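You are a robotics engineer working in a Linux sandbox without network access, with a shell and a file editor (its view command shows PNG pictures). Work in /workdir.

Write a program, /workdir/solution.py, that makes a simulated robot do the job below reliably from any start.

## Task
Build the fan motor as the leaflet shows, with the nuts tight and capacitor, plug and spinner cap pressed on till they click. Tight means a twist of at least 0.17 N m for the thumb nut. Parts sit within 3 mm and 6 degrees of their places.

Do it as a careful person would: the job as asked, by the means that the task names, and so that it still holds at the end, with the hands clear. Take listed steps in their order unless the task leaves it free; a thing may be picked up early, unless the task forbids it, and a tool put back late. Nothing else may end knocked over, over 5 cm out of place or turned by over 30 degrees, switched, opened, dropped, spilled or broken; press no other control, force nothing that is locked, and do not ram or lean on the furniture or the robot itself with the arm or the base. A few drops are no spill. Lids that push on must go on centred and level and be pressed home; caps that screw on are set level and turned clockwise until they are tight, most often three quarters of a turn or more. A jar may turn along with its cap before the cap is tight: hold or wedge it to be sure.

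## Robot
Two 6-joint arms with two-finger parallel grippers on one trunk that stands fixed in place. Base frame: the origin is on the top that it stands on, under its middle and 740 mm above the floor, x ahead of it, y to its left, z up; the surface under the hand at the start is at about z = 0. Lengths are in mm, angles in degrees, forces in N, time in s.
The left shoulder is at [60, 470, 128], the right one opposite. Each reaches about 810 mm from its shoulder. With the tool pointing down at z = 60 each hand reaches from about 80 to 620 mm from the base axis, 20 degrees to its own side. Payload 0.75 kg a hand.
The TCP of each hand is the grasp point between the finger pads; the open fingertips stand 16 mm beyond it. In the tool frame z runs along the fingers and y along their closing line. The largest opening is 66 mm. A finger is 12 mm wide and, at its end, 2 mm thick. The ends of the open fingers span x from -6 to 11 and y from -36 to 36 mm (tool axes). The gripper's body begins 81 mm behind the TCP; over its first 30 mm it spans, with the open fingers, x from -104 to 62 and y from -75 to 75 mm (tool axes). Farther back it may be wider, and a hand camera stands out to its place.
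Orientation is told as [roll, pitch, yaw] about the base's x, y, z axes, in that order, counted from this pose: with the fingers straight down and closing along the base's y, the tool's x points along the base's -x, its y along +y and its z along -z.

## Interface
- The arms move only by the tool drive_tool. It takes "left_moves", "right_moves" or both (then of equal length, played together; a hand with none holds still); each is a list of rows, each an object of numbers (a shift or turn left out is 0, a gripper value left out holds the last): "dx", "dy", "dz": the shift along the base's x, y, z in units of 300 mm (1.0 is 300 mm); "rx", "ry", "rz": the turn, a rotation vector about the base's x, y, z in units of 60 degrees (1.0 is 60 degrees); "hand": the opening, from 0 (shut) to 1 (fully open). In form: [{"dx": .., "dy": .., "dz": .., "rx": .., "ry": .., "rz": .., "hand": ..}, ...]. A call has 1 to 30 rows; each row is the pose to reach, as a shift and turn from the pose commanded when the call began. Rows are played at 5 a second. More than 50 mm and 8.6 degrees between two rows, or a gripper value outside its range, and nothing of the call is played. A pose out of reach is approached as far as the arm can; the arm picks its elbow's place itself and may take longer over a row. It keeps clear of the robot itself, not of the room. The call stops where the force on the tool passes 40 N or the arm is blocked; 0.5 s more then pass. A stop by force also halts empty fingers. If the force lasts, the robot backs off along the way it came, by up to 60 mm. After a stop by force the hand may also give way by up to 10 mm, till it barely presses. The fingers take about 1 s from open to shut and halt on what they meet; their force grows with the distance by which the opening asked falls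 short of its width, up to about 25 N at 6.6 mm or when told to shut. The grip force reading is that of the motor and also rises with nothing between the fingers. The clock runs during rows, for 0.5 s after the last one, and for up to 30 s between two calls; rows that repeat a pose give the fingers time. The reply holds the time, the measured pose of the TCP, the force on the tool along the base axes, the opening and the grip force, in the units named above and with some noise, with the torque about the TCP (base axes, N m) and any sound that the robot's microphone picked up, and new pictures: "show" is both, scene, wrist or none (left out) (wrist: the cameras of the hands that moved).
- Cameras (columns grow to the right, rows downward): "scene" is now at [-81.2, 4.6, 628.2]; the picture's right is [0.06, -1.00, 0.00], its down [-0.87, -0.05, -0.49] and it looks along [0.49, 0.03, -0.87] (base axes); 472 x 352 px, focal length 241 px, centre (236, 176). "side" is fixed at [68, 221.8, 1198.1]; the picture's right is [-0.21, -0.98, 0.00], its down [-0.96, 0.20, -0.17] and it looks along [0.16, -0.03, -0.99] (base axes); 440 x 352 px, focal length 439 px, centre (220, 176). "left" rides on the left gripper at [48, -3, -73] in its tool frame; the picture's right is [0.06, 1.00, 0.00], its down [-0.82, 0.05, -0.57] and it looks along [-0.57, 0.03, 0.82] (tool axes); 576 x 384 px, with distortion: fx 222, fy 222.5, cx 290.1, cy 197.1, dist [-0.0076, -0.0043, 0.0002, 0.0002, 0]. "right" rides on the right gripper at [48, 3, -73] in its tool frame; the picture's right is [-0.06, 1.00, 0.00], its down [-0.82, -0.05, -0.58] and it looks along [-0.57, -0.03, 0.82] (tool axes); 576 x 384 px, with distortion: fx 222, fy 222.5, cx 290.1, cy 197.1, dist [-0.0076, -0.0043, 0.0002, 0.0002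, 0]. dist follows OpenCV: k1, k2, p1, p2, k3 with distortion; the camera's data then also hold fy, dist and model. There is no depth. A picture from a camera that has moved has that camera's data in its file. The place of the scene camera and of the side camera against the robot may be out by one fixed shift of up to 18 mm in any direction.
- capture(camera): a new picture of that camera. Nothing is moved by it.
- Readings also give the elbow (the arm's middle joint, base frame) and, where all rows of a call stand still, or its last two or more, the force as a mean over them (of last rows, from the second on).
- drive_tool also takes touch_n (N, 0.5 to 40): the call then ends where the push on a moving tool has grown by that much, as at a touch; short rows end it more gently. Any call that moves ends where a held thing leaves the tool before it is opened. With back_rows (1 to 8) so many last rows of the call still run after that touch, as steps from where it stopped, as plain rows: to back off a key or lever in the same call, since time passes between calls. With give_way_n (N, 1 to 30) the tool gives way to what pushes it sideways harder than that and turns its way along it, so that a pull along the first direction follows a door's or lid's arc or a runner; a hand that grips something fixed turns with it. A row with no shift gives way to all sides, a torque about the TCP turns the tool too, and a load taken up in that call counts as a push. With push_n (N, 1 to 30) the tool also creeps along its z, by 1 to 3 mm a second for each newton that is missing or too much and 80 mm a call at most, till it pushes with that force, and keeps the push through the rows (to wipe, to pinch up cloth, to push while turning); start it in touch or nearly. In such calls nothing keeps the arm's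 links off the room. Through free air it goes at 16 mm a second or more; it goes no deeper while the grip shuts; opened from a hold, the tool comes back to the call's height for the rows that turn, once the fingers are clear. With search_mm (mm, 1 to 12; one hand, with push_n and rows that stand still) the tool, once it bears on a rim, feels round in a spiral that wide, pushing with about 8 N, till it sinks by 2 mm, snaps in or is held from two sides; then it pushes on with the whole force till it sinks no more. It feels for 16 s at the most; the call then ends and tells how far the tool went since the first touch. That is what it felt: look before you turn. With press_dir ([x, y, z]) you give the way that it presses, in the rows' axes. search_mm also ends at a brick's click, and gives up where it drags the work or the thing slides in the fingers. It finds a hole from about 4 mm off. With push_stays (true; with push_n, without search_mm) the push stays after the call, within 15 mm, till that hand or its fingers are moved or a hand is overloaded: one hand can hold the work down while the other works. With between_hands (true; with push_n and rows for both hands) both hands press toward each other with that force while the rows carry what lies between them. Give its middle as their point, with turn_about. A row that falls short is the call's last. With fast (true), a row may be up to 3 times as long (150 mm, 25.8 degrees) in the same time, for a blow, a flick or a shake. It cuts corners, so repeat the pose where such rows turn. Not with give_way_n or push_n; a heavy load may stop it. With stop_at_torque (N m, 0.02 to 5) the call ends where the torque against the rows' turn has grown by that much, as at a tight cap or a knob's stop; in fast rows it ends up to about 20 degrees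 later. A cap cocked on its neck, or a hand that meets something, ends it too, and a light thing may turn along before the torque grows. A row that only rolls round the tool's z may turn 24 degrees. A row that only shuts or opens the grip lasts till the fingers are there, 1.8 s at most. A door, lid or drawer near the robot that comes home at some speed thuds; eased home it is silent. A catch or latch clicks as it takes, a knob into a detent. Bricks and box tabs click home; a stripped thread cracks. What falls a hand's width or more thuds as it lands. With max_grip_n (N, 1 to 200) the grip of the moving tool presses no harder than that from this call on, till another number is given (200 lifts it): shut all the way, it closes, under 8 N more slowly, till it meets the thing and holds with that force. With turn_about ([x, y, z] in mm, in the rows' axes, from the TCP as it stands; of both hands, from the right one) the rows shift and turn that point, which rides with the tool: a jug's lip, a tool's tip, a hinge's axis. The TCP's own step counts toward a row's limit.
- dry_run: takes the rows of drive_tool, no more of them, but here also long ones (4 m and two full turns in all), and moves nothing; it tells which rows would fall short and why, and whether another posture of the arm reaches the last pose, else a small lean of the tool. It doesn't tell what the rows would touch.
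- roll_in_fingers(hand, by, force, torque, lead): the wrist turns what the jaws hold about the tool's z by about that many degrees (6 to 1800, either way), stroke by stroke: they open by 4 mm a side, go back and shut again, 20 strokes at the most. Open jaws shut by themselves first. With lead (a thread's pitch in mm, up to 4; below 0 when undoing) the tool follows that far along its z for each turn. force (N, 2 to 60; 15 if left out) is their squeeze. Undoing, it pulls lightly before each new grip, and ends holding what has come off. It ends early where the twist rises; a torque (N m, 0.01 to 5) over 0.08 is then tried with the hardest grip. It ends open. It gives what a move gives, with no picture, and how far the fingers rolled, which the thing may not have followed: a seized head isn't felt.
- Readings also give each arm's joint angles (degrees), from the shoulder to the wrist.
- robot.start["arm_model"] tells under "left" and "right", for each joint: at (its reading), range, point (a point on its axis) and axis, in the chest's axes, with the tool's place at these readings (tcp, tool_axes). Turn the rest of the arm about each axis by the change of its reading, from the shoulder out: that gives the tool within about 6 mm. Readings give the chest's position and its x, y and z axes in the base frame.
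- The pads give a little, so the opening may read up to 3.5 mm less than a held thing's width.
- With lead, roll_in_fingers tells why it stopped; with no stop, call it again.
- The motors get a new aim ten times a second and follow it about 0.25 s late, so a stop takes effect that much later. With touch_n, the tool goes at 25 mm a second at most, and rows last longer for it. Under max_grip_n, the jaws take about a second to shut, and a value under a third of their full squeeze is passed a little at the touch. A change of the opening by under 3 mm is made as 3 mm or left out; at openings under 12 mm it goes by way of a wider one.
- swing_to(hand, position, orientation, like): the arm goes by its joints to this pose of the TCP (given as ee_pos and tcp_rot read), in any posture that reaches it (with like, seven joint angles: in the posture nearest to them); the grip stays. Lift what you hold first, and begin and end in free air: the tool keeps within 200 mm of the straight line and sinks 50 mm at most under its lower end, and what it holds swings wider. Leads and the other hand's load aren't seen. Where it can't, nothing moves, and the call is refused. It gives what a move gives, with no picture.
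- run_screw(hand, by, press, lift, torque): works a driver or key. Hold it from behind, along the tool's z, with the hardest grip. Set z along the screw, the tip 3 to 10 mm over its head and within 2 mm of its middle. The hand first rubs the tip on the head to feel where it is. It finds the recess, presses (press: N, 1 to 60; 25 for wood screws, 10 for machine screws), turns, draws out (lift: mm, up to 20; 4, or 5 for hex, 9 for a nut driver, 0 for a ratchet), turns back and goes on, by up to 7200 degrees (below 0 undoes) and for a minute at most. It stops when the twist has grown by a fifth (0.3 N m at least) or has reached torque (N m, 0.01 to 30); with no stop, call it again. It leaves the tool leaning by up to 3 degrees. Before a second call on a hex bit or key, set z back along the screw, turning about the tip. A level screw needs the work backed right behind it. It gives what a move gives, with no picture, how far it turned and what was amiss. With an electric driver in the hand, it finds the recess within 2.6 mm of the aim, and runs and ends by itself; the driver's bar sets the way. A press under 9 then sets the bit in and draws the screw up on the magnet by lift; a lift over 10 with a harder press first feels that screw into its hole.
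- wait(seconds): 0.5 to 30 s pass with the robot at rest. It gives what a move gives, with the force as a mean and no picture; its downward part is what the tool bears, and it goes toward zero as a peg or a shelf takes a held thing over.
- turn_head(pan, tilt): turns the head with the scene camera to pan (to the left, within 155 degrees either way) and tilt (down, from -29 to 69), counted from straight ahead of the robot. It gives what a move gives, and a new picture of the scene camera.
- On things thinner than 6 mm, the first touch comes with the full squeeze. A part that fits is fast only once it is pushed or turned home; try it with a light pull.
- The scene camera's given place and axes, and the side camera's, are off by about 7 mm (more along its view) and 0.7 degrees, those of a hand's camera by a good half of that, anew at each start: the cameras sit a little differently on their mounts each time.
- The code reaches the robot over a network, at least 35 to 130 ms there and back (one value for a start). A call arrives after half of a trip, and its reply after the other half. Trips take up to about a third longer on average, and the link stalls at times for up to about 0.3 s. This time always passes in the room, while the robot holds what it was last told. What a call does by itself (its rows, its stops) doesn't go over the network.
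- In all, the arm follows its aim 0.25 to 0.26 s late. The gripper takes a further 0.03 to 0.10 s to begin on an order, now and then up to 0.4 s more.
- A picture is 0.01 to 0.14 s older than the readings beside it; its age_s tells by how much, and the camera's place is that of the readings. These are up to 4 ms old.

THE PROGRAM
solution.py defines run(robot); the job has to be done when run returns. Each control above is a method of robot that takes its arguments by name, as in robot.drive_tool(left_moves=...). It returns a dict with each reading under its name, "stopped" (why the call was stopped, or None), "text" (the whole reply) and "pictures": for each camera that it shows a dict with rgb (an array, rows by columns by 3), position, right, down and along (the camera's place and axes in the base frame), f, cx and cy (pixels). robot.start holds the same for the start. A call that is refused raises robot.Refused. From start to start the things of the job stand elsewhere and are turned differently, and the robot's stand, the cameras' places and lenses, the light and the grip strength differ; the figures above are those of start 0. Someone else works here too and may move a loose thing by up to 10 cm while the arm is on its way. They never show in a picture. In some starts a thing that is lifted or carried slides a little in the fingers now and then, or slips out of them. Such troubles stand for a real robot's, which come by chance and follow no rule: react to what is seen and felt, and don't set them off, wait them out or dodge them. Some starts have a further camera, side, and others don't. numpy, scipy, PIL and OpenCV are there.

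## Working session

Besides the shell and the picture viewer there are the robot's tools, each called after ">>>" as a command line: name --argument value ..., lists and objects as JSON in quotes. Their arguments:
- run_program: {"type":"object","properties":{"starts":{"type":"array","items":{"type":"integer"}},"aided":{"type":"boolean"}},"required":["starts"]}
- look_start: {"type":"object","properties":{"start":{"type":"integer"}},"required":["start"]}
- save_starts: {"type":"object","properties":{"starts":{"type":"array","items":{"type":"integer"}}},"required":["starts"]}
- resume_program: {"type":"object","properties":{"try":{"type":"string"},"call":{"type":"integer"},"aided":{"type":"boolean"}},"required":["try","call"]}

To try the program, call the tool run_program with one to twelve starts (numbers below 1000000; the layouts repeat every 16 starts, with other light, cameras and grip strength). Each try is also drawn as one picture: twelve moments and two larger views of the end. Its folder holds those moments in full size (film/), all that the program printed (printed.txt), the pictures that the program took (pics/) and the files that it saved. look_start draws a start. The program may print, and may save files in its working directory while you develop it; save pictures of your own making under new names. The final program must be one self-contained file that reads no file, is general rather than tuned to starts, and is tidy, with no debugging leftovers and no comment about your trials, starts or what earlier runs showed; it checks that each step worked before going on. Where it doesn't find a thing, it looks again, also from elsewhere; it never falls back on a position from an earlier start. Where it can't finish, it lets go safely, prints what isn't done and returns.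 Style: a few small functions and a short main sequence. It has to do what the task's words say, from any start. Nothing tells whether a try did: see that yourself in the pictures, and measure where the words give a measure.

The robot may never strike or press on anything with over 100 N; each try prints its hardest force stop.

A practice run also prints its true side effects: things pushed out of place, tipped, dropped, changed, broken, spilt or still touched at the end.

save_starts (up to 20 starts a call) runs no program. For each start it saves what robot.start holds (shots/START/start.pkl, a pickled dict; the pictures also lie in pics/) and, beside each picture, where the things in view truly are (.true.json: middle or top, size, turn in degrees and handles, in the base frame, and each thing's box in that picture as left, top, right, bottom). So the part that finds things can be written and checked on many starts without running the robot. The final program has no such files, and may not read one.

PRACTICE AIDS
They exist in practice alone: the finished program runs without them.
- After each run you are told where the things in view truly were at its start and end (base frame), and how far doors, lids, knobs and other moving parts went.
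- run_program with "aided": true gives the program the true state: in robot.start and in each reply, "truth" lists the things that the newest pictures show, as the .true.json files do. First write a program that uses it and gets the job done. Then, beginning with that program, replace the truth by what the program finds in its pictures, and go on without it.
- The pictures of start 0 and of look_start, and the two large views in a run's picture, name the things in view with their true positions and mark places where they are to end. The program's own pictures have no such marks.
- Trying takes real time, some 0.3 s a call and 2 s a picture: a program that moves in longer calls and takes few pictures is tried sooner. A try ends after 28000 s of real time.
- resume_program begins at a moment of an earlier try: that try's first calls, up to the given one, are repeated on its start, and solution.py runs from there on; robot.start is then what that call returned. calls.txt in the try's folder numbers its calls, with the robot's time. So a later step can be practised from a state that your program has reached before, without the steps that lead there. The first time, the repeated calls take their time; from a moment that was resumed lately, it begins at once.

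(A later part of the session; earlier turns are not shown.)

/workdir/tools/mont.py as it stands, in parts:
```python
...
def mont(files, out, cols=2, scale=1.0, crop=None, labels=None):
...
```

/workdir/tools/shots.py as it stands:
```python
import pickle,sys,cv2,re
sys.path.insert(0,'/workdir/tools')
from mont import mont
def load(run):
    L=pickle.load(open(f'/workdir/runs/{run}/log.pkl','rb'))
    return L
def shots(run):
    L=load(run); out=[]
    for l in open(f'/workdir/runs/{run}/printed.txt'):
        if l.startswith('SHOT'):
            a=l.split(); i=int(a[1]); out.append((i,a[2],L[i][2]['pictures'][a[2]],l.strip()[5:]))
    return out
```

```bash
cd /workdir
mkdir -p src; cat > src/a_geom.py <<'E'
"""Builds the fan motor of the leaflet.

Parts are found by fitting solid models to the pictures of the hand cameras. The motor's base, which is
fixed, is the reference that corrects what the arms read. Poses are 4 x 4 matrices, lengths in mm.
"""
import itertools

import cv2
import numpy as np
from scipy.spatial.transform import Rotation

# ---------------------------------------------------------------- poses

X, Y, Z = np.eye(3)


def turn(axis, degrees):
    """The pose that turns about an axis through the origin."""
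    return pose(cv2.Rodrigues(np.radians(degrees) * np.asarray(axis, float))[0])


def shift(x=0.0, y=0.0, z=0.0):
    return pose(position=(x, y, z))


def pose(rotation=np.eye(3), position=(0, 0, 0)):
    result = np.eye(4)
    result[:3, :3], result[:3, 3] = rotation, position
    return result


def inverse(p):
    return pose(p[:3, :3].T, -p[:3, :3].T @ p[:3, 3])


def apply(p, points):
    return np.asarray(points) @ p[:3, :3].T + p[:3, 3]


def unit(v):
    return v / (np.linalg.norm(v, axis=-1, keepdims=True) + 1e-12)


def nudged(p, step):
    """The pose shifted by step[:3] and turned about its own origin by step[3:] (radians), in the outer axes."""
    return pose(cv2.Rodrigues(np.array(step[3:], float))[0] @ p[:3, :3], p[:3, 3] + step[:3])


def difference(a, b):
    """The step that nudges pose b to pose a."""
    return np.r_[a[:3, 3] - b[:3, 3], Rotation.from_matrix(a[:3, :3] @ b[:3, :3].T).as_rotvec()]


def angle_between(a, b):
    return np.degrees(np.arccos(np.clip(unit(a) @ unit(b), -1, 1)))


def stiffness(mm, degrees):
    """The information matrix of a pose that is known to so many mm and degrees, per axis or for all."""
    return np.diag(np.r_[np.ones(3) * mm, np.radians(np.ones(3) * degrees)] ** -2.0)

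E
cat > src/b_solid.py <<'E'

# ---------------------------------------------------------------- solid models

def loft(loops, paint):
    """A skin over closed loops of equal length (anticlockwise, from below outward and up), with a paint per band."""
    loops = np.array(loops, float)
    return [(loops, [paint] * (len(loops) - 1) if isinstance(paint, str) else paint)]


def ring(radius, z, n=24):
    a = 2 * np.pi * (np.arange(n) + 0.5) / n
    return np.c_[np.c_[np.cos(a), np.sin(a)] * radius / np.cos(np.pi / n), np.full(n, z)]


def lathe(profile, paint, n=24):
    return loft([ring(r, z, n) for r, z in profile], paint)


def tube(inner, outer, z0, z1, paint, n=24):
    return lathe([(inner, z0), (outer, z0), (outer, z1), (inner, z1)] + [(inner, z0)] * (inner > 0), paint, n)


def wall(inner, outer, z0, z1, paint):
    """An upright wall between two outlines."""
    return loft([np.c_[o, np.full(len(o), z)] for o, z in
                 ((inner, z0), (outer, z0), (outer, z1), (inner, z1), (inner, z0))], paint)


def prism(outline, z0, z1, paint):
    middle = np.tile(np.mean(outline, axis=0), (len(outline), 1))
    return wall(middle, outline, z0, z1, paint)


def rectangle(x0, x1, y0, y1):
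    return np.array([(x0, y0), (x1, y0), (x1, y1), (x0, y1)], float)


def box(x0, x1, y0, y1, z0, z1, paint):
    return prism(rectangle(x0, x1, y0, y1), z0, z1, paint)


def placed(skins, *poses):
    return [(apply(p, loops), paints) for p in poses for loops, paints in skins]


class Solid:
    """Triangles of a thing, and points on its edges and faces, spaced about so many mm."""

    def __init__(self, skins, spacing=2.5, cuts=None):
        self.skins = skins
        triangles, edges, paints = [], [], []
        for loops, names in skins:
            a, d = loops[:-1], loops[1:]
            b, c = np.roll(a, -1, axis=1), np.roll(d, -1, axis=1)
            normal = unit(np.cross(c - a, d - b))
            paint = np.repeat([[PAINTS.index(name)] for name in names], loops.shape[1], axis=1)
            triangles += [np.stack(t, axis=2).reshape(-1, 3, 3) for t in ((a, b, c), (a, c, d))]
            paints += [paint.ravel()] * 2
            face = np.dstack([normal, paint])
            edges.append(np.dstack([a, d, face, np.roll(face, 1, axis=1)]).reshape(-1, 14))
            first = 0 if np.allclose(loops[0], loops[-1]) else 1
            edges.append(np.dstack([a, b, face, np.roll(face, 1, axis=0)])[first:].reshape(-1, 14))
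        triangles, edges = np.concatenate(triangles), np.concatenate(edges)
        area = np.cross(triangles[:, 1] - triangles[:, 0], triangles[:, 2] - triangles[:, 0]) / 2
        real = np.linalg.norm(area, axis=1) > 1e-3
        self.triangles, self.areas, self.paints = triangles[real], area[real], np.concatenate(paints)[real]
        self.sample_edges(edges, spacing, cuts)

    def sample_edges(self, edges, spacing, cuts):
        length = np.linalg.norm(edges[:, 3:6] - edges[:, :3], axis=1)
        bend = np.sum(edges[:, 6:9] * edges[:, 10:13], axis=1)
        repainted = edges[:, 9] != edges[:, 13]
        faced = np.minimum(np.abs(edges[:, 6:9]).sum(1), np.abs(edges[:, 10:13]).sum(1)) > 0.5
        self.kept = cuts if cuts is not None else (
            np.ceil(length / spacing - 0.3).clip(1) * ((length > 0.2) & faced & ((bend < 0.9995) | repainted))).astype(int)
        which = np.repeat(np.arange(len(edges)), self.kept)
        along = np.concatenate([(np.arange(n) + 0.5) / n for n in self.kept if n])[:, None]
        edges = edges[which]
        self.points = edges[:, :3] * (1 - along) + edges[:, 3:6] * along
        self.tangents = unit(edges[:, 3:6] - edges[:, :3])
        self.sides = np.stack([edges[:, 6:9], edges[:, 10:13]], axis=1)
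        self.side_paints = edges[:, [9, 13]].astype(int)
        self.sharp = ((bend < 0.8) | repainted)[which]

    def facing(self, at, eye):
        """Its triangles that face the eye when it lies at this pose, in outer coordinates."""
        toward = apply(inverse(at), eye) - self.triangles[:, 0]
        return apply(at, self.triangles[np.sum(self.areas * toward, axis=1) > 1e-3])

    def outline(self, at, eye):
        """Which edge points would make a line in a picture, and which of those lie on a silhouette."""
        toward = apply(inverse(at), eye) - self.points
        front = np.einsum('nij,nj->ni', self.sides, toward) > 0
        rim = front[:, 0] != front[:, 1]
        return rim | (self.sharp & front[:, 0]), rim


def hidden(points, triangles, eye, margin=0.6):
    """Which points lie behind one of the triangles, seen from the eye."""
    if not len(triangles) or not len(points):
        return np.zeros(len(points), bool)
    rays = points - eye
    rays = (rays - margin * unit(rays)).astype(np.float32)
    weights = np.linalg.inv((triangles - eye).transpose(0, 2, 1)).astype(np.float32)
    inside = rays @ weights.sum(1).T > 1
    for k in range(3):
        inside &= rays @ weights[:, k].T > -1e-5
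    return inside.any(axis=1)

E
cat > tools/vis0.py <<'E'
# development helpers on top of src/a_geom, b_solid
PAINTS=['grey','steel','plate','white','black','brass','red','yellow','copper','iron','blue','wood','seal','lam']
class Pic:
    def __init__(s,p,at=None):
        s.rgb=p['rgb']; s.f=np.array([p['f'],p.get('fy',p['f'])]); s.c=np.array([p['cx'],p['cy']])-0.5*HALF; s.dist=np.array(p.get('dist',np.zeros(5)))
        R=np.array([p['right'],p['down'],p['along']]).T; u,_,v=np.linalg.svd(R)
        s.read=pose(u@v,p['position']); s.at=s.read if at is None else at
        s.img=cv2.GaussianBlur(s.rgb.astype(np.float32),(0,0),0.6)
    def project(s,P):
        Q=apply(inverse(s.at),P); x=Q[...,:2]/np.maximum(Q[...,2:],1); r=np.minimum((x*x).sum(-1,keepdims=True),4)
        k1,k2,p1,p2,k3=s.dist; xy=x[...,:1]*x[...,1:]
        x=x*(1+r*(k1+r*(k2+r*k3)))+2*xy*np.array([p1,p2])+(r+2*x*x)*np.array([p2,p1])
        return x*s.f+s.c
    def ray(s,u,v): return s.at[:3,:3]@np.r_[(np.array([u,v])-s.c)/s.f,1]
    def onz(s,u,v,z):
        d=s.ray(u,v); return s.at[:3,3]+d*(z-s.at[2,3])/d[2]
HALF=0
def visible(pic,solid,at,others=()):
    eye=pic.at[:3,3]; m,rim=solid.outline(at,eye); idx=np.nonzero(m)[0]; P=apply(at,solid.points[idx]); uv=pic.project(P)
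    h,w=pic.rgb.shape[:2]; k=(uv[:,0]>3)&(uv[:,0]<w-4)&(uv[:,1]>3)&(uv[:,1]<h-4); idx=idx[k];P=P[k]
    T=np.concatenate([solid.facing(at,eye)]+[o.facing(a,eye) for o,a in others])
    return idx[~hidden(P,T,eye)]
def search(pic,uv,n,reach):
    t=np.arange(-reach-1,reach+1.01,0.5); tang=n[:,::-1]*[1,-1]; prof=0
    for s in (-0.8,0.8):
        g=(uv[:,None]+t[None,:,None]*n[:,None]+s*tang[:,None]).astype(np.float32)
        prof=prof+cv2.remap(pic.img,g,None,cv2.INTER_LINEAR,borderMode=cv2.BORDER_REPLICATE)/2
    G=np.linalg.norm(prof[:,2:]-prof[:,:-2],axis=2)/np.sqrt(3)
    a,b,c=G[:,:-2],G[:,1:-1],G[:,2:]; peak=(b>a)&(b>=c)
    off=t[2:-2]+0.25*(a-c)/np.minimum(a-2*b+c,-1e-6)
    return np.where(peak,off,0),np.where(peak,b,0)
def match(pic,solid,at,idx,sigma):
    P=apply(at,solid.points[idx]); uv=pic.project(P); t=unit(pic.project(P+0.2*solid.tangents[idx]@at[:3,:3].T)-uv); n=t[:,::-1]*[1,-1]
    off,st=search(pic,uv,n,np.ceil(2.5*sigma))
    w=st**2/(st**2+5**2)*np.exp(-0.5*(off/sigma)**2); k=w.argmax(1); r=np.arange(len(k))
    return P,uv,n,off[r,k],w[r,k]
def jacobian(pic,P,n,origin):
    Q=apply(inverse(pic.at),P); m=n*pic.f/Q[:,2:]; g=np.c_[m,-(m*Q[:,:2]).sum(1)/Q[:,2]]@pic.at[:3,:3].T
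    return np.c_[g,np.cross(P-origin,g)]
def fit(pics,solid,at,prior,sigmas=(4,4,3,3,2,2,1.3,1.3,.8,.8,.8),others=()):
    a0=at
    for it,sg in enumerate(sigmas):
        if it%4==0: idxs=[visible(p,solid,at,others) for p in pics]
        H=prior.copy(); b=prior@difference(a0,at); W=[];E=[]
        for pic,idx in zip(pics,idxs):
            if len(idx)==0: continue
            P,uv,n,off,w=match(pic,solid,at,idx,sg); J=jacobian(pic,P,n,at[:3,3])
            H+=J.T@(J*w[:,None])/sg**2; b+=J.T@(w*off)/sg**2; W.append(w);E.append(off)
        at=nudged(at,np.linalg.solve(H,b))
    W=np.concatenate(W);E=np.concatenate(E)
    return at,H,W.mean(),np.sqrt((W*E*E).sum()/W.sum())
def draw(pic,items,scale=2,crop=None,flip=True,gain=1.3,colour=(0,255,0)):
    im=cv2.resize(cv2.convertScaleAbs(pic.rgb[...,::-1],alpha=gain),None,fx=scale,fy=scale,interpolation=cv2.INTER_CUBIC); U=[]
    for s,a in items:
        idx=visible(pic,s,a,[o for o in items if o[0] is not s or o[1] is not a]); uv=(pic.project(apply(a,s.points[idx]))+0.5)*scale-0.5
        U.append(uv)
        for u,v in uv: cv2.circle(im,(int(u*16),int(v*16)),10,colour,-1,cv2.LINE_AA,4)
    if crop:
        U=np.concatenate(U) if len(U) else np.zeros((0,2)); c=(U.min(0)+U.max(0))/2 if len(U) else np.array([288,192])*scale; w=crop*scale
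        im=cv2.getRectSubPix(im,(int(w),int(w)),(float(round(c[0]))+.5*(int(w)%2==0),float(round(c[1]))+.5*(int(w)%2==0)))
    return np.ascontiguousarray(im[::-1,::-1]) if flip else im
E
cat > tools/dev.py <<'E'
import sys,pickle,json,glob,os
sys.path.insert(0,'/workdir/tools')
for f in ['src/a_geom.py','src/b_solid.py','tools/vis0.py']: exec(open('/workdir/'+f).read())
from mont import mont
from shots import load,shots
np.set_printoptions(precision=2,suppress=True,linewidth=200)
E
cat > tools/m_base.py <<'E'
from dev import *
QUART=[turn(Z,a) for a in (0,90,180,270)]
def poly(ap,n,m,phase=0):
    # n-gon with apothem ap sampled at m directions
    a=2*np.pi*np.arange(m)/m; r=ap/np.cos((a-np.radians(phase)+np.pi/n)%(2*np.pi/n)-np.pi/n); return np.c_[np.cos(a),np.sin(a)]*r[:,None]
def base(d):
    s=box(-d['px'],d['px'],-d['py'],d['py'],0,d['pz'],'plate')
    outer=poly(d['ho'],12,48,15); inner=poly(d['hi'],8,48,0)
    s+=loft([np.c_[o,np.full(48,z)] for o,z in ((outer,d['h0']),(outer,d['hz']),(inner,d['hz']),(inner,d['fz']),(inner*0,d['fz']))],'grey')
    s+=tube(d['si'],d['so'],d['fz'],d['sz'],'grey')
    st=tube(0,d['pr'],d['pz'],d['pt'],'grey')+tube(0,d['sr'],d['pt'],d['st'],'steel')
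    s+=placed(placed(st,shift(44,44)),*QUART)
    for k,paint in (('p','white'),('c','black')):
        sg=1 if k=='p' else -1
        y=d[k+'y']*sg
        s+=wall(rectangle(-d[k+'a'],d[k+'a'],y-d[k+'b'],y+d[k+'b']),rectangle(-d[k+'A'],d[k+'A'],y-d[k+'B'],y+d[k+'B']),d['shz'],d[k+'t_'],paint) if 0 else wall(rectangle(-d[k+'a'],d[k+'a'],d[k+'c']*sg-d[k+'b'],d[k+'c']*sg+d[k+'b']),rectangle(-d[k+'A'],d[k+'A'],d[k+'c']*sg-d[k+'B'],d[k+'c']*sg+d[k+'B']),d['shz'],d[k+'h'],paint)
        s+=box(-d[k+'w'],d[k+'w'],*sorted((50*sg,d[k+'e']*sg)),d['sh0'],d['shz'],'grey')
    s+=placed(placed(prism(poly(d['br'],6,6,30),d['pz'],d['bz'],'steel'),shift(d['bx'],d['by']),shift(-d['bx'],d['by'])),QUART[0],QUART[2])
    return s
D=dict(px=75,py=75,cy=0,pz=10,ho=53,hi=41,h0=18,hz=36,fz=22,si=15.5,so=17.5,sz=24,pr=8,pt=36,sr=3,st=110,pc=88,pa=12.5,pb=6.5,pA=15.5,pB=9.5,ph=30,cc=88,ca=19.5,cb=8.5,cA=22,cB=11,ch=30,shz=22,sh0=18,pw=18,pe=100,cw=22,ce=100,br=4,bz=12,bx=65,by=65)
if __name__=='__main__':
    S=shots('003_start0')[:10]; sol=Solid(base(D),3)
    # hand-picked floor centre + yaw from the reading
    ims=[]
    for k in (1,3,4,6,5,8):
        pic=Pic(S[k][2]); at=shift(318,131)@turn(Z,2)
        best=None
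        for dx in (-12,0,12):
          for dy in (-12,0,12):
            r=fit([pic],sol,shift(dx,dy)@at,stiffness(15,4),sigmas=(6,6,4,4,3,3,2,2,2,2))
            if best is None or r[2]>best[2]: best=r
        print(k,difference(best[0],at)*[1,1,1,57,57,57],best[2:]); ims.append(draw(pic,[(sol,best[0])],2,crop=300))
    mont(ims,'view/a.png',3)
E
PYTHONPATH=tools python3 tools/m_base.py
```

```text
Traceback (most recent call last):
  File "/workdir/tools/m_base.py", line 1, in <module>
    from dev import *
  File "/workdir/tools/dev.py", line 3, in <module>
    for f in ['src/a_geom.py','src/b_solid.py','tools/vis0.py']: exec(open('/workdir/'+f).read())
                                                                 ~~~~^^^^^^^^^^^^^^^^^^^^^^^^^^^^
  File "<string>", line 8, in <module>
ModuleNotFoundError: No module named 'cv2'
```

View /workdir/view/a.png

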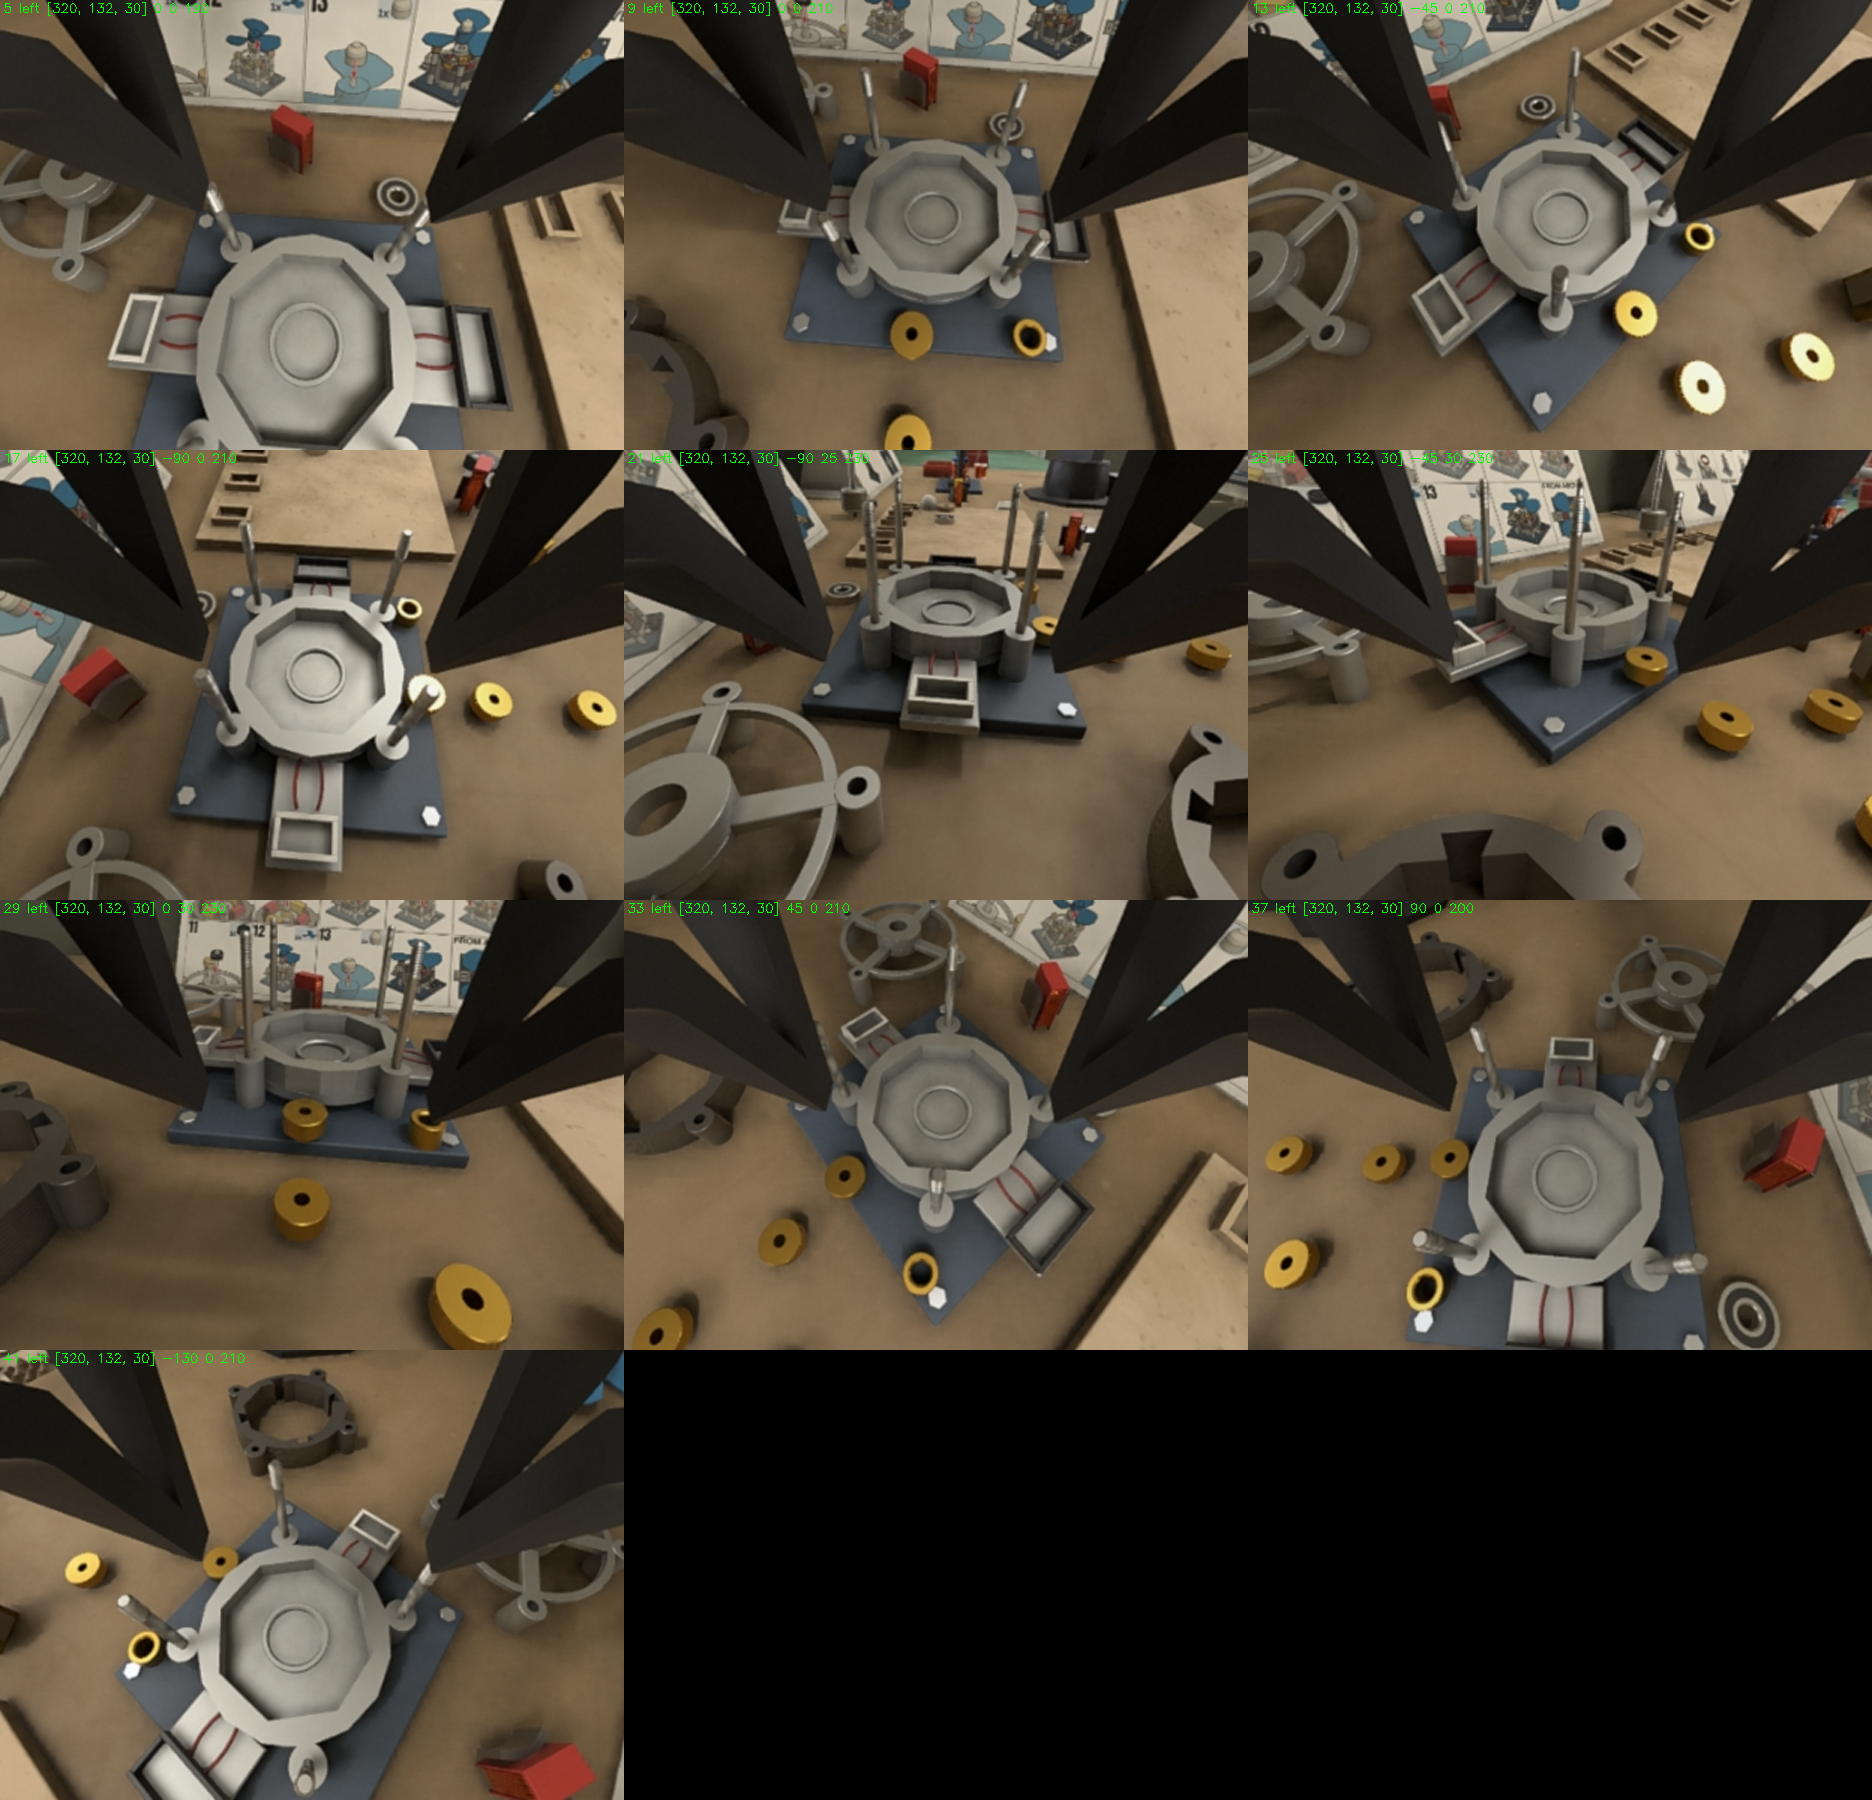

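```bash
cd /workdir; cat > tools/f_base.py <<'E'
from m_base import *
from scipy.optimize import least_squares
S=shots('003_start0')[:10]
obs={1:((624,0),{'b++':(849,140),'b+-':(1027,153),'b-+':(800,322),'b--':(1050,342),'s':(932,217),'t++':(865,69),'t+-':(1024,82),'t-+':(824,218),'t--':(1043,235),'p++':(877,148),'p+-':(996,155),'p-+':(852,273),'p--':(1005,285)}),
3:((0,450),{'b+-':(237,592),'b++':(186,795),'b-+':(431,816),'s':(315,675),'t+-':(245,526),'t--':(407,533),'t++':(203,675),'t-+':(430,690),'p+-':(258,605),'p--':(382,611),'p++':(232,735),'p-+':(392,745)}),
4:((624,450),{'b++':(821,690),'b-+':(1067,709),'t++':(868,502),'t-+':(1042,513),'t+-':(898,478),'t--':(1019,484),'p++':(876,624),'p-+':(1021,632),'s':(946,612)}),
6:((0,900),{'b-+':(188,1117),'b--':(450,1139),'t-+':(245,932),'t--':(419,940),'p-+':(250,1062),'p--':(396,1068),'s':(323,1051)}),
8:((1248,900),{'b-+':(1479,1075),'b++':(1662,1085),'b--':(1424,1321),'t-+':(1477,1030),'t++':(1665,1038),'t--':(1419,1238),'t+-':(1699,1264),'p-+':(1499,1099),'p++':(1639,1102),'p--':(1470,1254),'p+-':(1647,1269),'s':(1564,1178)})}
A0=shift(318,131)@turn(Z,2); pics={k:Pic(S[k][2]) for k in obs}
def px(o,uv): return np.array([575-((uv[0]-o[0])/1.5+80),383-((uv[1]-o[1])/1.5+84)])
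def res(x):
    bx,by,sz,pt=x[:4]; r=[]
    for n,(k,(o,pts)) in enumerate(obs.items()):
        at=nudged(A0,x[8+6*n:14+6*n])
        for nm,uv in pts.items():
            if nm=='s': P=[0,0,sz]
            else:
                a,b=[1 if c=='+' else -1 for c in nm[1:]]
                P={'b':[a*bx,b*by,12],'p':[a*44,b*44,pt],'t':[a*44,b*44,x[4+(a>0)*2+(b>0)]]}[nm[0]]
            r+=list(pics[k].project(apply(at,P))-px(o,uv))
    return np.array(r)
r=least_squares(res,np.r_[65,65,24,36,110,110,110,110,np.zeros(30)]); print(r.x[:8],r.fun.std()); print(r.x[8:].reshape(-1,6)*[1,1,1,57,57,57])
AT={k:nudged(A0,r.x[8+6*n:14+6*n]) for n,k in enumerate(obs)}
def on(k,uv,z): return apply(inverse(AT[k]),0*np.zeros(3)+(lambda o,d:o+d*((z-apply(inverse(AT[k]),o)[2])/(AT[k][:3,2]@d)))(pics[k].at[:3,3],pics[k].ray(*px(obs[k][0],uv))))
print('plate',on(1,(785,343),10),on(1,(1062,359),10),on(3,(172,812),10),on(3,(446,832),10))
pickle.dump(AT,open('view/at.pkl','wb'))
E
python3 tools/f_base.py
```

```text
[ 69.35  74.73  25.64  39.1  112.2  110.81 111.65 111.26] 0.7688606066927327
[[  9.77   0.77 -10.42   1.14  -0.36  -2.76]
 [  1.29   0.22 -13.56   2.23  -0.5   -2.5 ]
 [ -5.72  -7.78 -11.35   2.    -0.1   -3.1 ]
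 [ 17.06  -6.02  -0.4    0.55  -1.42  -2.89]
 [  7.38   6.63 -11.96   1.31  -0.82  -2.7 ]]
plate [-79.92  80.68  10.  ] [-76.35 -81.7   10.  ] [75.72 82.   10.  ] [-76.85  80.56  10.  ]
```

```bash
cd /workdir; cat >> tools/vis0.py <<'E'
def fingermask(pic):
    if not hasattr(pic,'mask'):
        g=cv2.GaussianBlur(pic.rgb.max(2),(0,0),1); m=np.zeros(g.shape,np.uint8)
        cv2.fillPoly(m,[np.array([(0,198),(60,198),(208,146),(218,172),(135,384),(0,384)]),np.array([(576,222),(500,222),(358,150),(352,180),(450,384),(576,384)])],1)
        pic.mask=cv2.dilate(m,np.ones((13,13),np.uint8))>0
    return pic.mask
def dimfit(make,D,free,views,sigmas=(3,3,2,2,1.5,1.5,1,1,.8,.8),spacing=2.5,prior=None,dsig=3.0,mask=True,shared=False,others=None):
    # views: list of [pic, at]
    D=dict(D); D0=dict(D); n=len(free); prior=stiffness(20,10) if prior is None else prior; A0=[a for _,a in views]
    for sg in sigmas:
        sol=Solid(make(D),spacing); dP=[(Solid(make({**D,k:D[k]+1e-3}),cuts=sol.kept).points-sol.points)/1e-3 for k in free]
        N=n+6*len(views); H=np.zeros((N,N)); b=np.zeros(N); H[:n,:n]=np.eye(n)/dsig**2*10; b[:n]=[(D0[k]-D[k])/dsig**2*10 for k in free]; st=[]
        for v,(pic,at) in enumerate(views):
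            idx=visible(pic,sol,at,others(v) if others else ())
            if mask:
                uv=pic.project(apply(at,sol.points[idx])).astype(int); idx=idx[~fingermask(pic)[uv[:,1],uv[:,0]]]
            P,uv,nn,off,w=match(pic,sol,at,idx,sg); J6=jacobian(pic,P,nn,at[:3,3])
            J=np.zeros((len(idx),N)); s=slice(n+6*v,n+6*v+6); J[:,s]=J6
            for i in range(n): J[:,i]=np.sum(J6[:,:3]*(dP[i][idx]@at[:3,:3].T),1)
            H+=J.T@(J*w[:,None])/sg**2; b+=J.T@(w*off)/sg**2; H[s,s]+=prior; b[s]+=prior@difference(A0[v],at); st.append((w.mean(),np.sqrt((w*off**2).sum()/w.sum())))
        x=np.linalg.solve(H,b)
        for i,k in enumerate(free): D[k]+=x[i]
        for v in range(len(views)): views[v][1]=nudged(views[v][1],x[n+6*v:n+6*v+6])
    sd=np.sqrt(np.diag(np.linalg.inv(H)))[:n]
    print(', '.join(f"{k}={D[k]:.2f}"+(f"(?{s:.1f})" if s>0.15 else '') for k,s in zip(free,sd))); print('w,rms',np.array(st).T.round(2).tolist())
    return D
E
cat > tools/f_base2.py <<'E'
from m_base import *
S=shots('003_start0')[:10]; AT=pickle.load(open('view/at.pkl','rb'))
D.update(px=77,py=81,bx=69,by=74,hz=39,pt=39,st=111,sz=26,fz=24,h0=20)
views=[[Pic(S[k][2]),a] for k,a in AT.items()]
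free=[k for k in D if k not in('cy','bz')]
D=dimfit(base,D,['ho','hi','px','py','bx','by','hz'],views,sigmas=(3,3,3,2,2))
sol=Solid(base(D),3)
mont([draw(p,[(sol,a)],2.5,crop=250) for p,a in views[:4]+views[4:]],'view/a.png',3)
pickle.dump((D,views),open('view/at2.pkl','wb'))
E
python3 tools/f_base2.py
```

```text
ho=53.10, hi=41.81, px=78.04, py=82.74, bx=69.01(?0.2), by=74.12(?0.2), hz=40.84
w,rms [[0.73, 0.78, 0.77, 0.75, 0.72], [0.83, 0.89, 0.95, 0.81, 0.9]]
```

View /workdir/view/a.png

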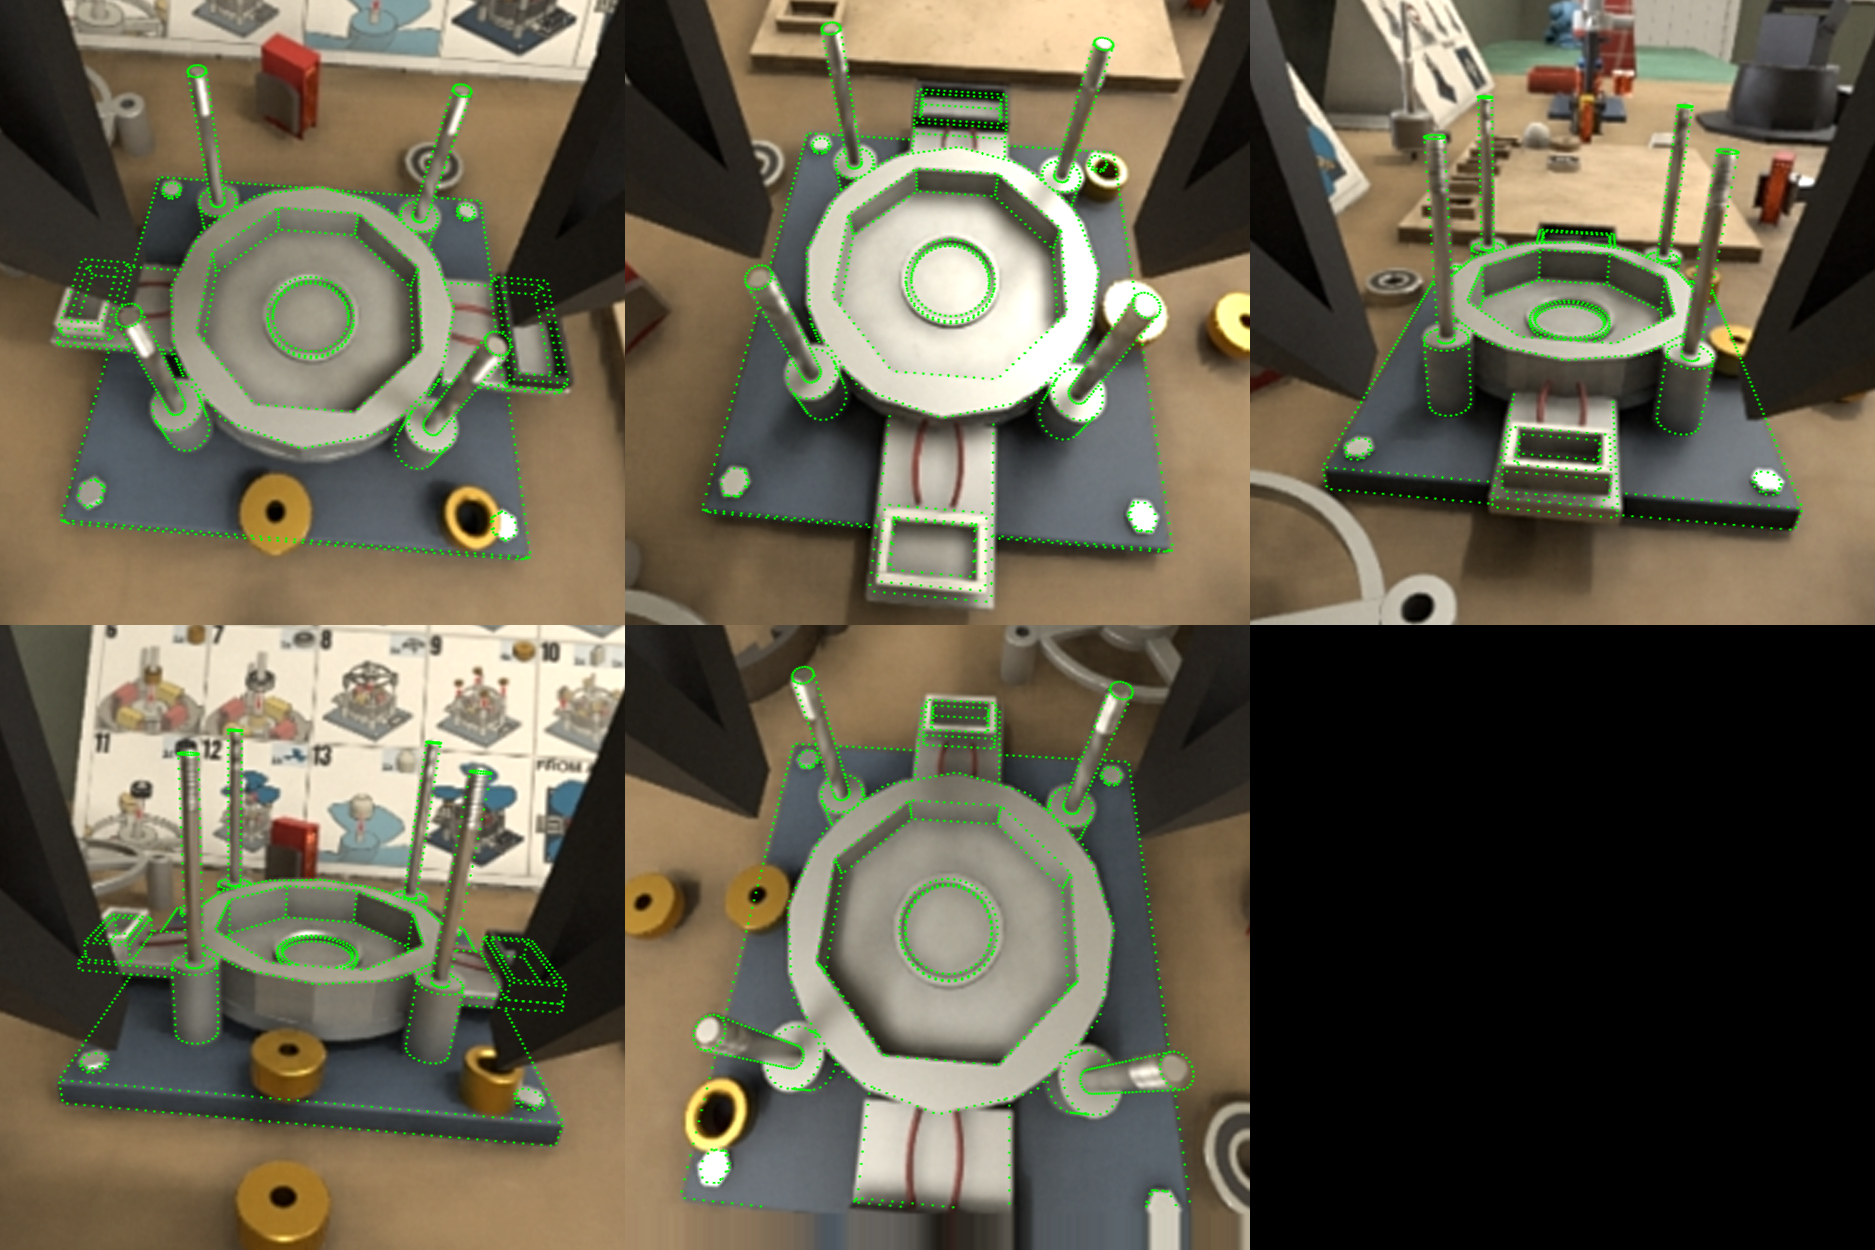

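```bash
cd /workdir; cat >> tools/vis0.py <<'E'
def field(pic):
    if not hasattr(pic,'fld'):
        gx=cv2.Sobel(pic.img,cv2.CV_32F,1,0)/8; gy=cv2.Sobel(pic.img,cv2.CV_32F,0,1)/8
        c=(gx*gx-gy*gy).mean(2); s=2*(gx*gy).mean(2); m=(gx*gx+gy*gy).mean(2)
        F=np.dstack([c,s])/(m+4.0**2)[...,None]
        pic.fld=cv2.GaussianBlur(F,(0,0),0.8)
    return pic.fld
def lock(pic,solid,at,reach=24,rolls=(-3,0,3),scales=(0.95,1,1.05),others=()):
    idx=visible(pic,solid,at,others); idx=idx[::max(1,len(idx)//250)]; F=field(pic); eye=pic.at[:3,3]; best=(-9,at)
    Fp=np.pad(F,((reach+1,reach+1),(reach+1,reach+1),(0,0)))
    for r in rolls:
      for sc in scales:
        d=at[:3,3]-eye; a=nudged(at,np.r_[d*(sc-1),unit(d)*np.radians(r)])
        P=apply(a,solid.points[idx]); uv=pic.project(P); t=unit(pic.project(P+0.2*solid.tangents[idx]@a[:3,:3].T)-uv)
        w=np.c_[t[:,1]**2-t[:,0]**2,-2*t[:,0]*t[:,1]].astype(np.float32); S=0
        for (u,v),ww in zip(np.clip(np.rint(uv).astype(int),0,[575,383]),w): S=S+Fp[v+1:v+2+2*reach,u+1:u+2+2*reach]@ww
        j,i=np.unravel_index(S.argmax(),S.shape)
        if S.max()/len(idx)>best[0]:
            c=pic.project(a[:3,3]); r0=unit(pic.ray(*c)); r1=unit(pic.ray(*(c+[i-reach,j-reach])))
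            best=(S.max()/len(idx),shift(*eye)@pose(cv2.Rodrigues(np.cross(r0,r1))[0])@shift(*-eye)@a)
    return best
E
cat > tools/f_base3.py <<'E'
from m_base import *
D,_=pickle.load(open('view/at2.pkl','rb')); D.update(si=16.5,so=19,ph=32,ch=32)
sol=Solid(base(D),3); ALL={}
for run,c in [('003_start0',(326,131,-3)),('004_start0',(326,131,-3)),('004_start1',None),('004_start2',None),('004_start4',None),('004_start6',None)]:
    S=shots(run)[:10 if run[2]=='3' else 16]
    if c is None:
        l=open(f'runs/{run}/printed.txt').readline().strip('[] \n').split(); c=(float(l[0]),float(l[1]))
        pic=Pic(S[0][2]); at=max((lock(pic,sol,shift(c[0],c[1],0)@turn(Z,y),50,(0,)) for y in range(-21,22,3)),key=lambda r:r[0])[1]
        at=fit([pic],sol,at,stiffness(15,4))[0]
    else: at=shift(c[0],c[1],-8)@turn(Z,c[2]+2)
    V=[]
    for s in S:
        pic=Pic(s[2]); sc,a=lock(pic,sol,at,30); a,H,w,e=fit([pic],sol,a,stiffness(15,4),sigmas=(3,3,2,2,2,1.3,1.3,1,1)); V.append([pic,a])
    ALL[run]=V
views=ALL['003_start0']+sum([ALL[r][:9] for r in list(ALL)[2:]],[])
D=dimfit(base,D,[k for k in D if k not in('cy','pz','h0')],views,sigmas=(2,2,1.5,1.5,1,1,.8,.8,.7,.7))
sol=Solid(base(D),3)
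for run,V in ALL.items():
    for v in V: v[1]=fit([v[0]],sol,v[1],stiffness(15,4),sigmas=(1.3,1,.8,.7,.7))[0]
pickle.dump((D,{r:[a for p,a in V] for r,V in ALL.items()}),open('view/at3.pkl','wb'))
V=ALL['003_start0']
mont([draw(p,[(sol,a)],2.5,crop=250) for p,a in (V[0],V[5],V[9])],'view/a.png',3)
E
time python3 tools/f_base3.py
```

```text
Traceback (most recent call last):
  File "/workdir/tools/f_base3.py", line 16, in <module>
    D=dimfit(base,D,[k for k in D if k not in('cy','pz','h0')],views,sigmas=(2,2,1.5,1.5,1,1,.8,.8,.7,.7))
  File "<string>", line 72, in dimfit
  File "/workdir/tools/m_base.py", line 10, in base
    s+=tube(d['si'],d['so'],d['fz'],d['sz'],'grey')
       ~~~~^^^^^^^^^^^^^^^^^^^^^^^^^^^^^^^^^^^^^^^^
  File "<string>", line 20, in tube
TypeError: can't multiply sequence by non-int of type 'numpy.bool'

real	0m34.476s
user	0m53.186s
sys	0m3.967s
```

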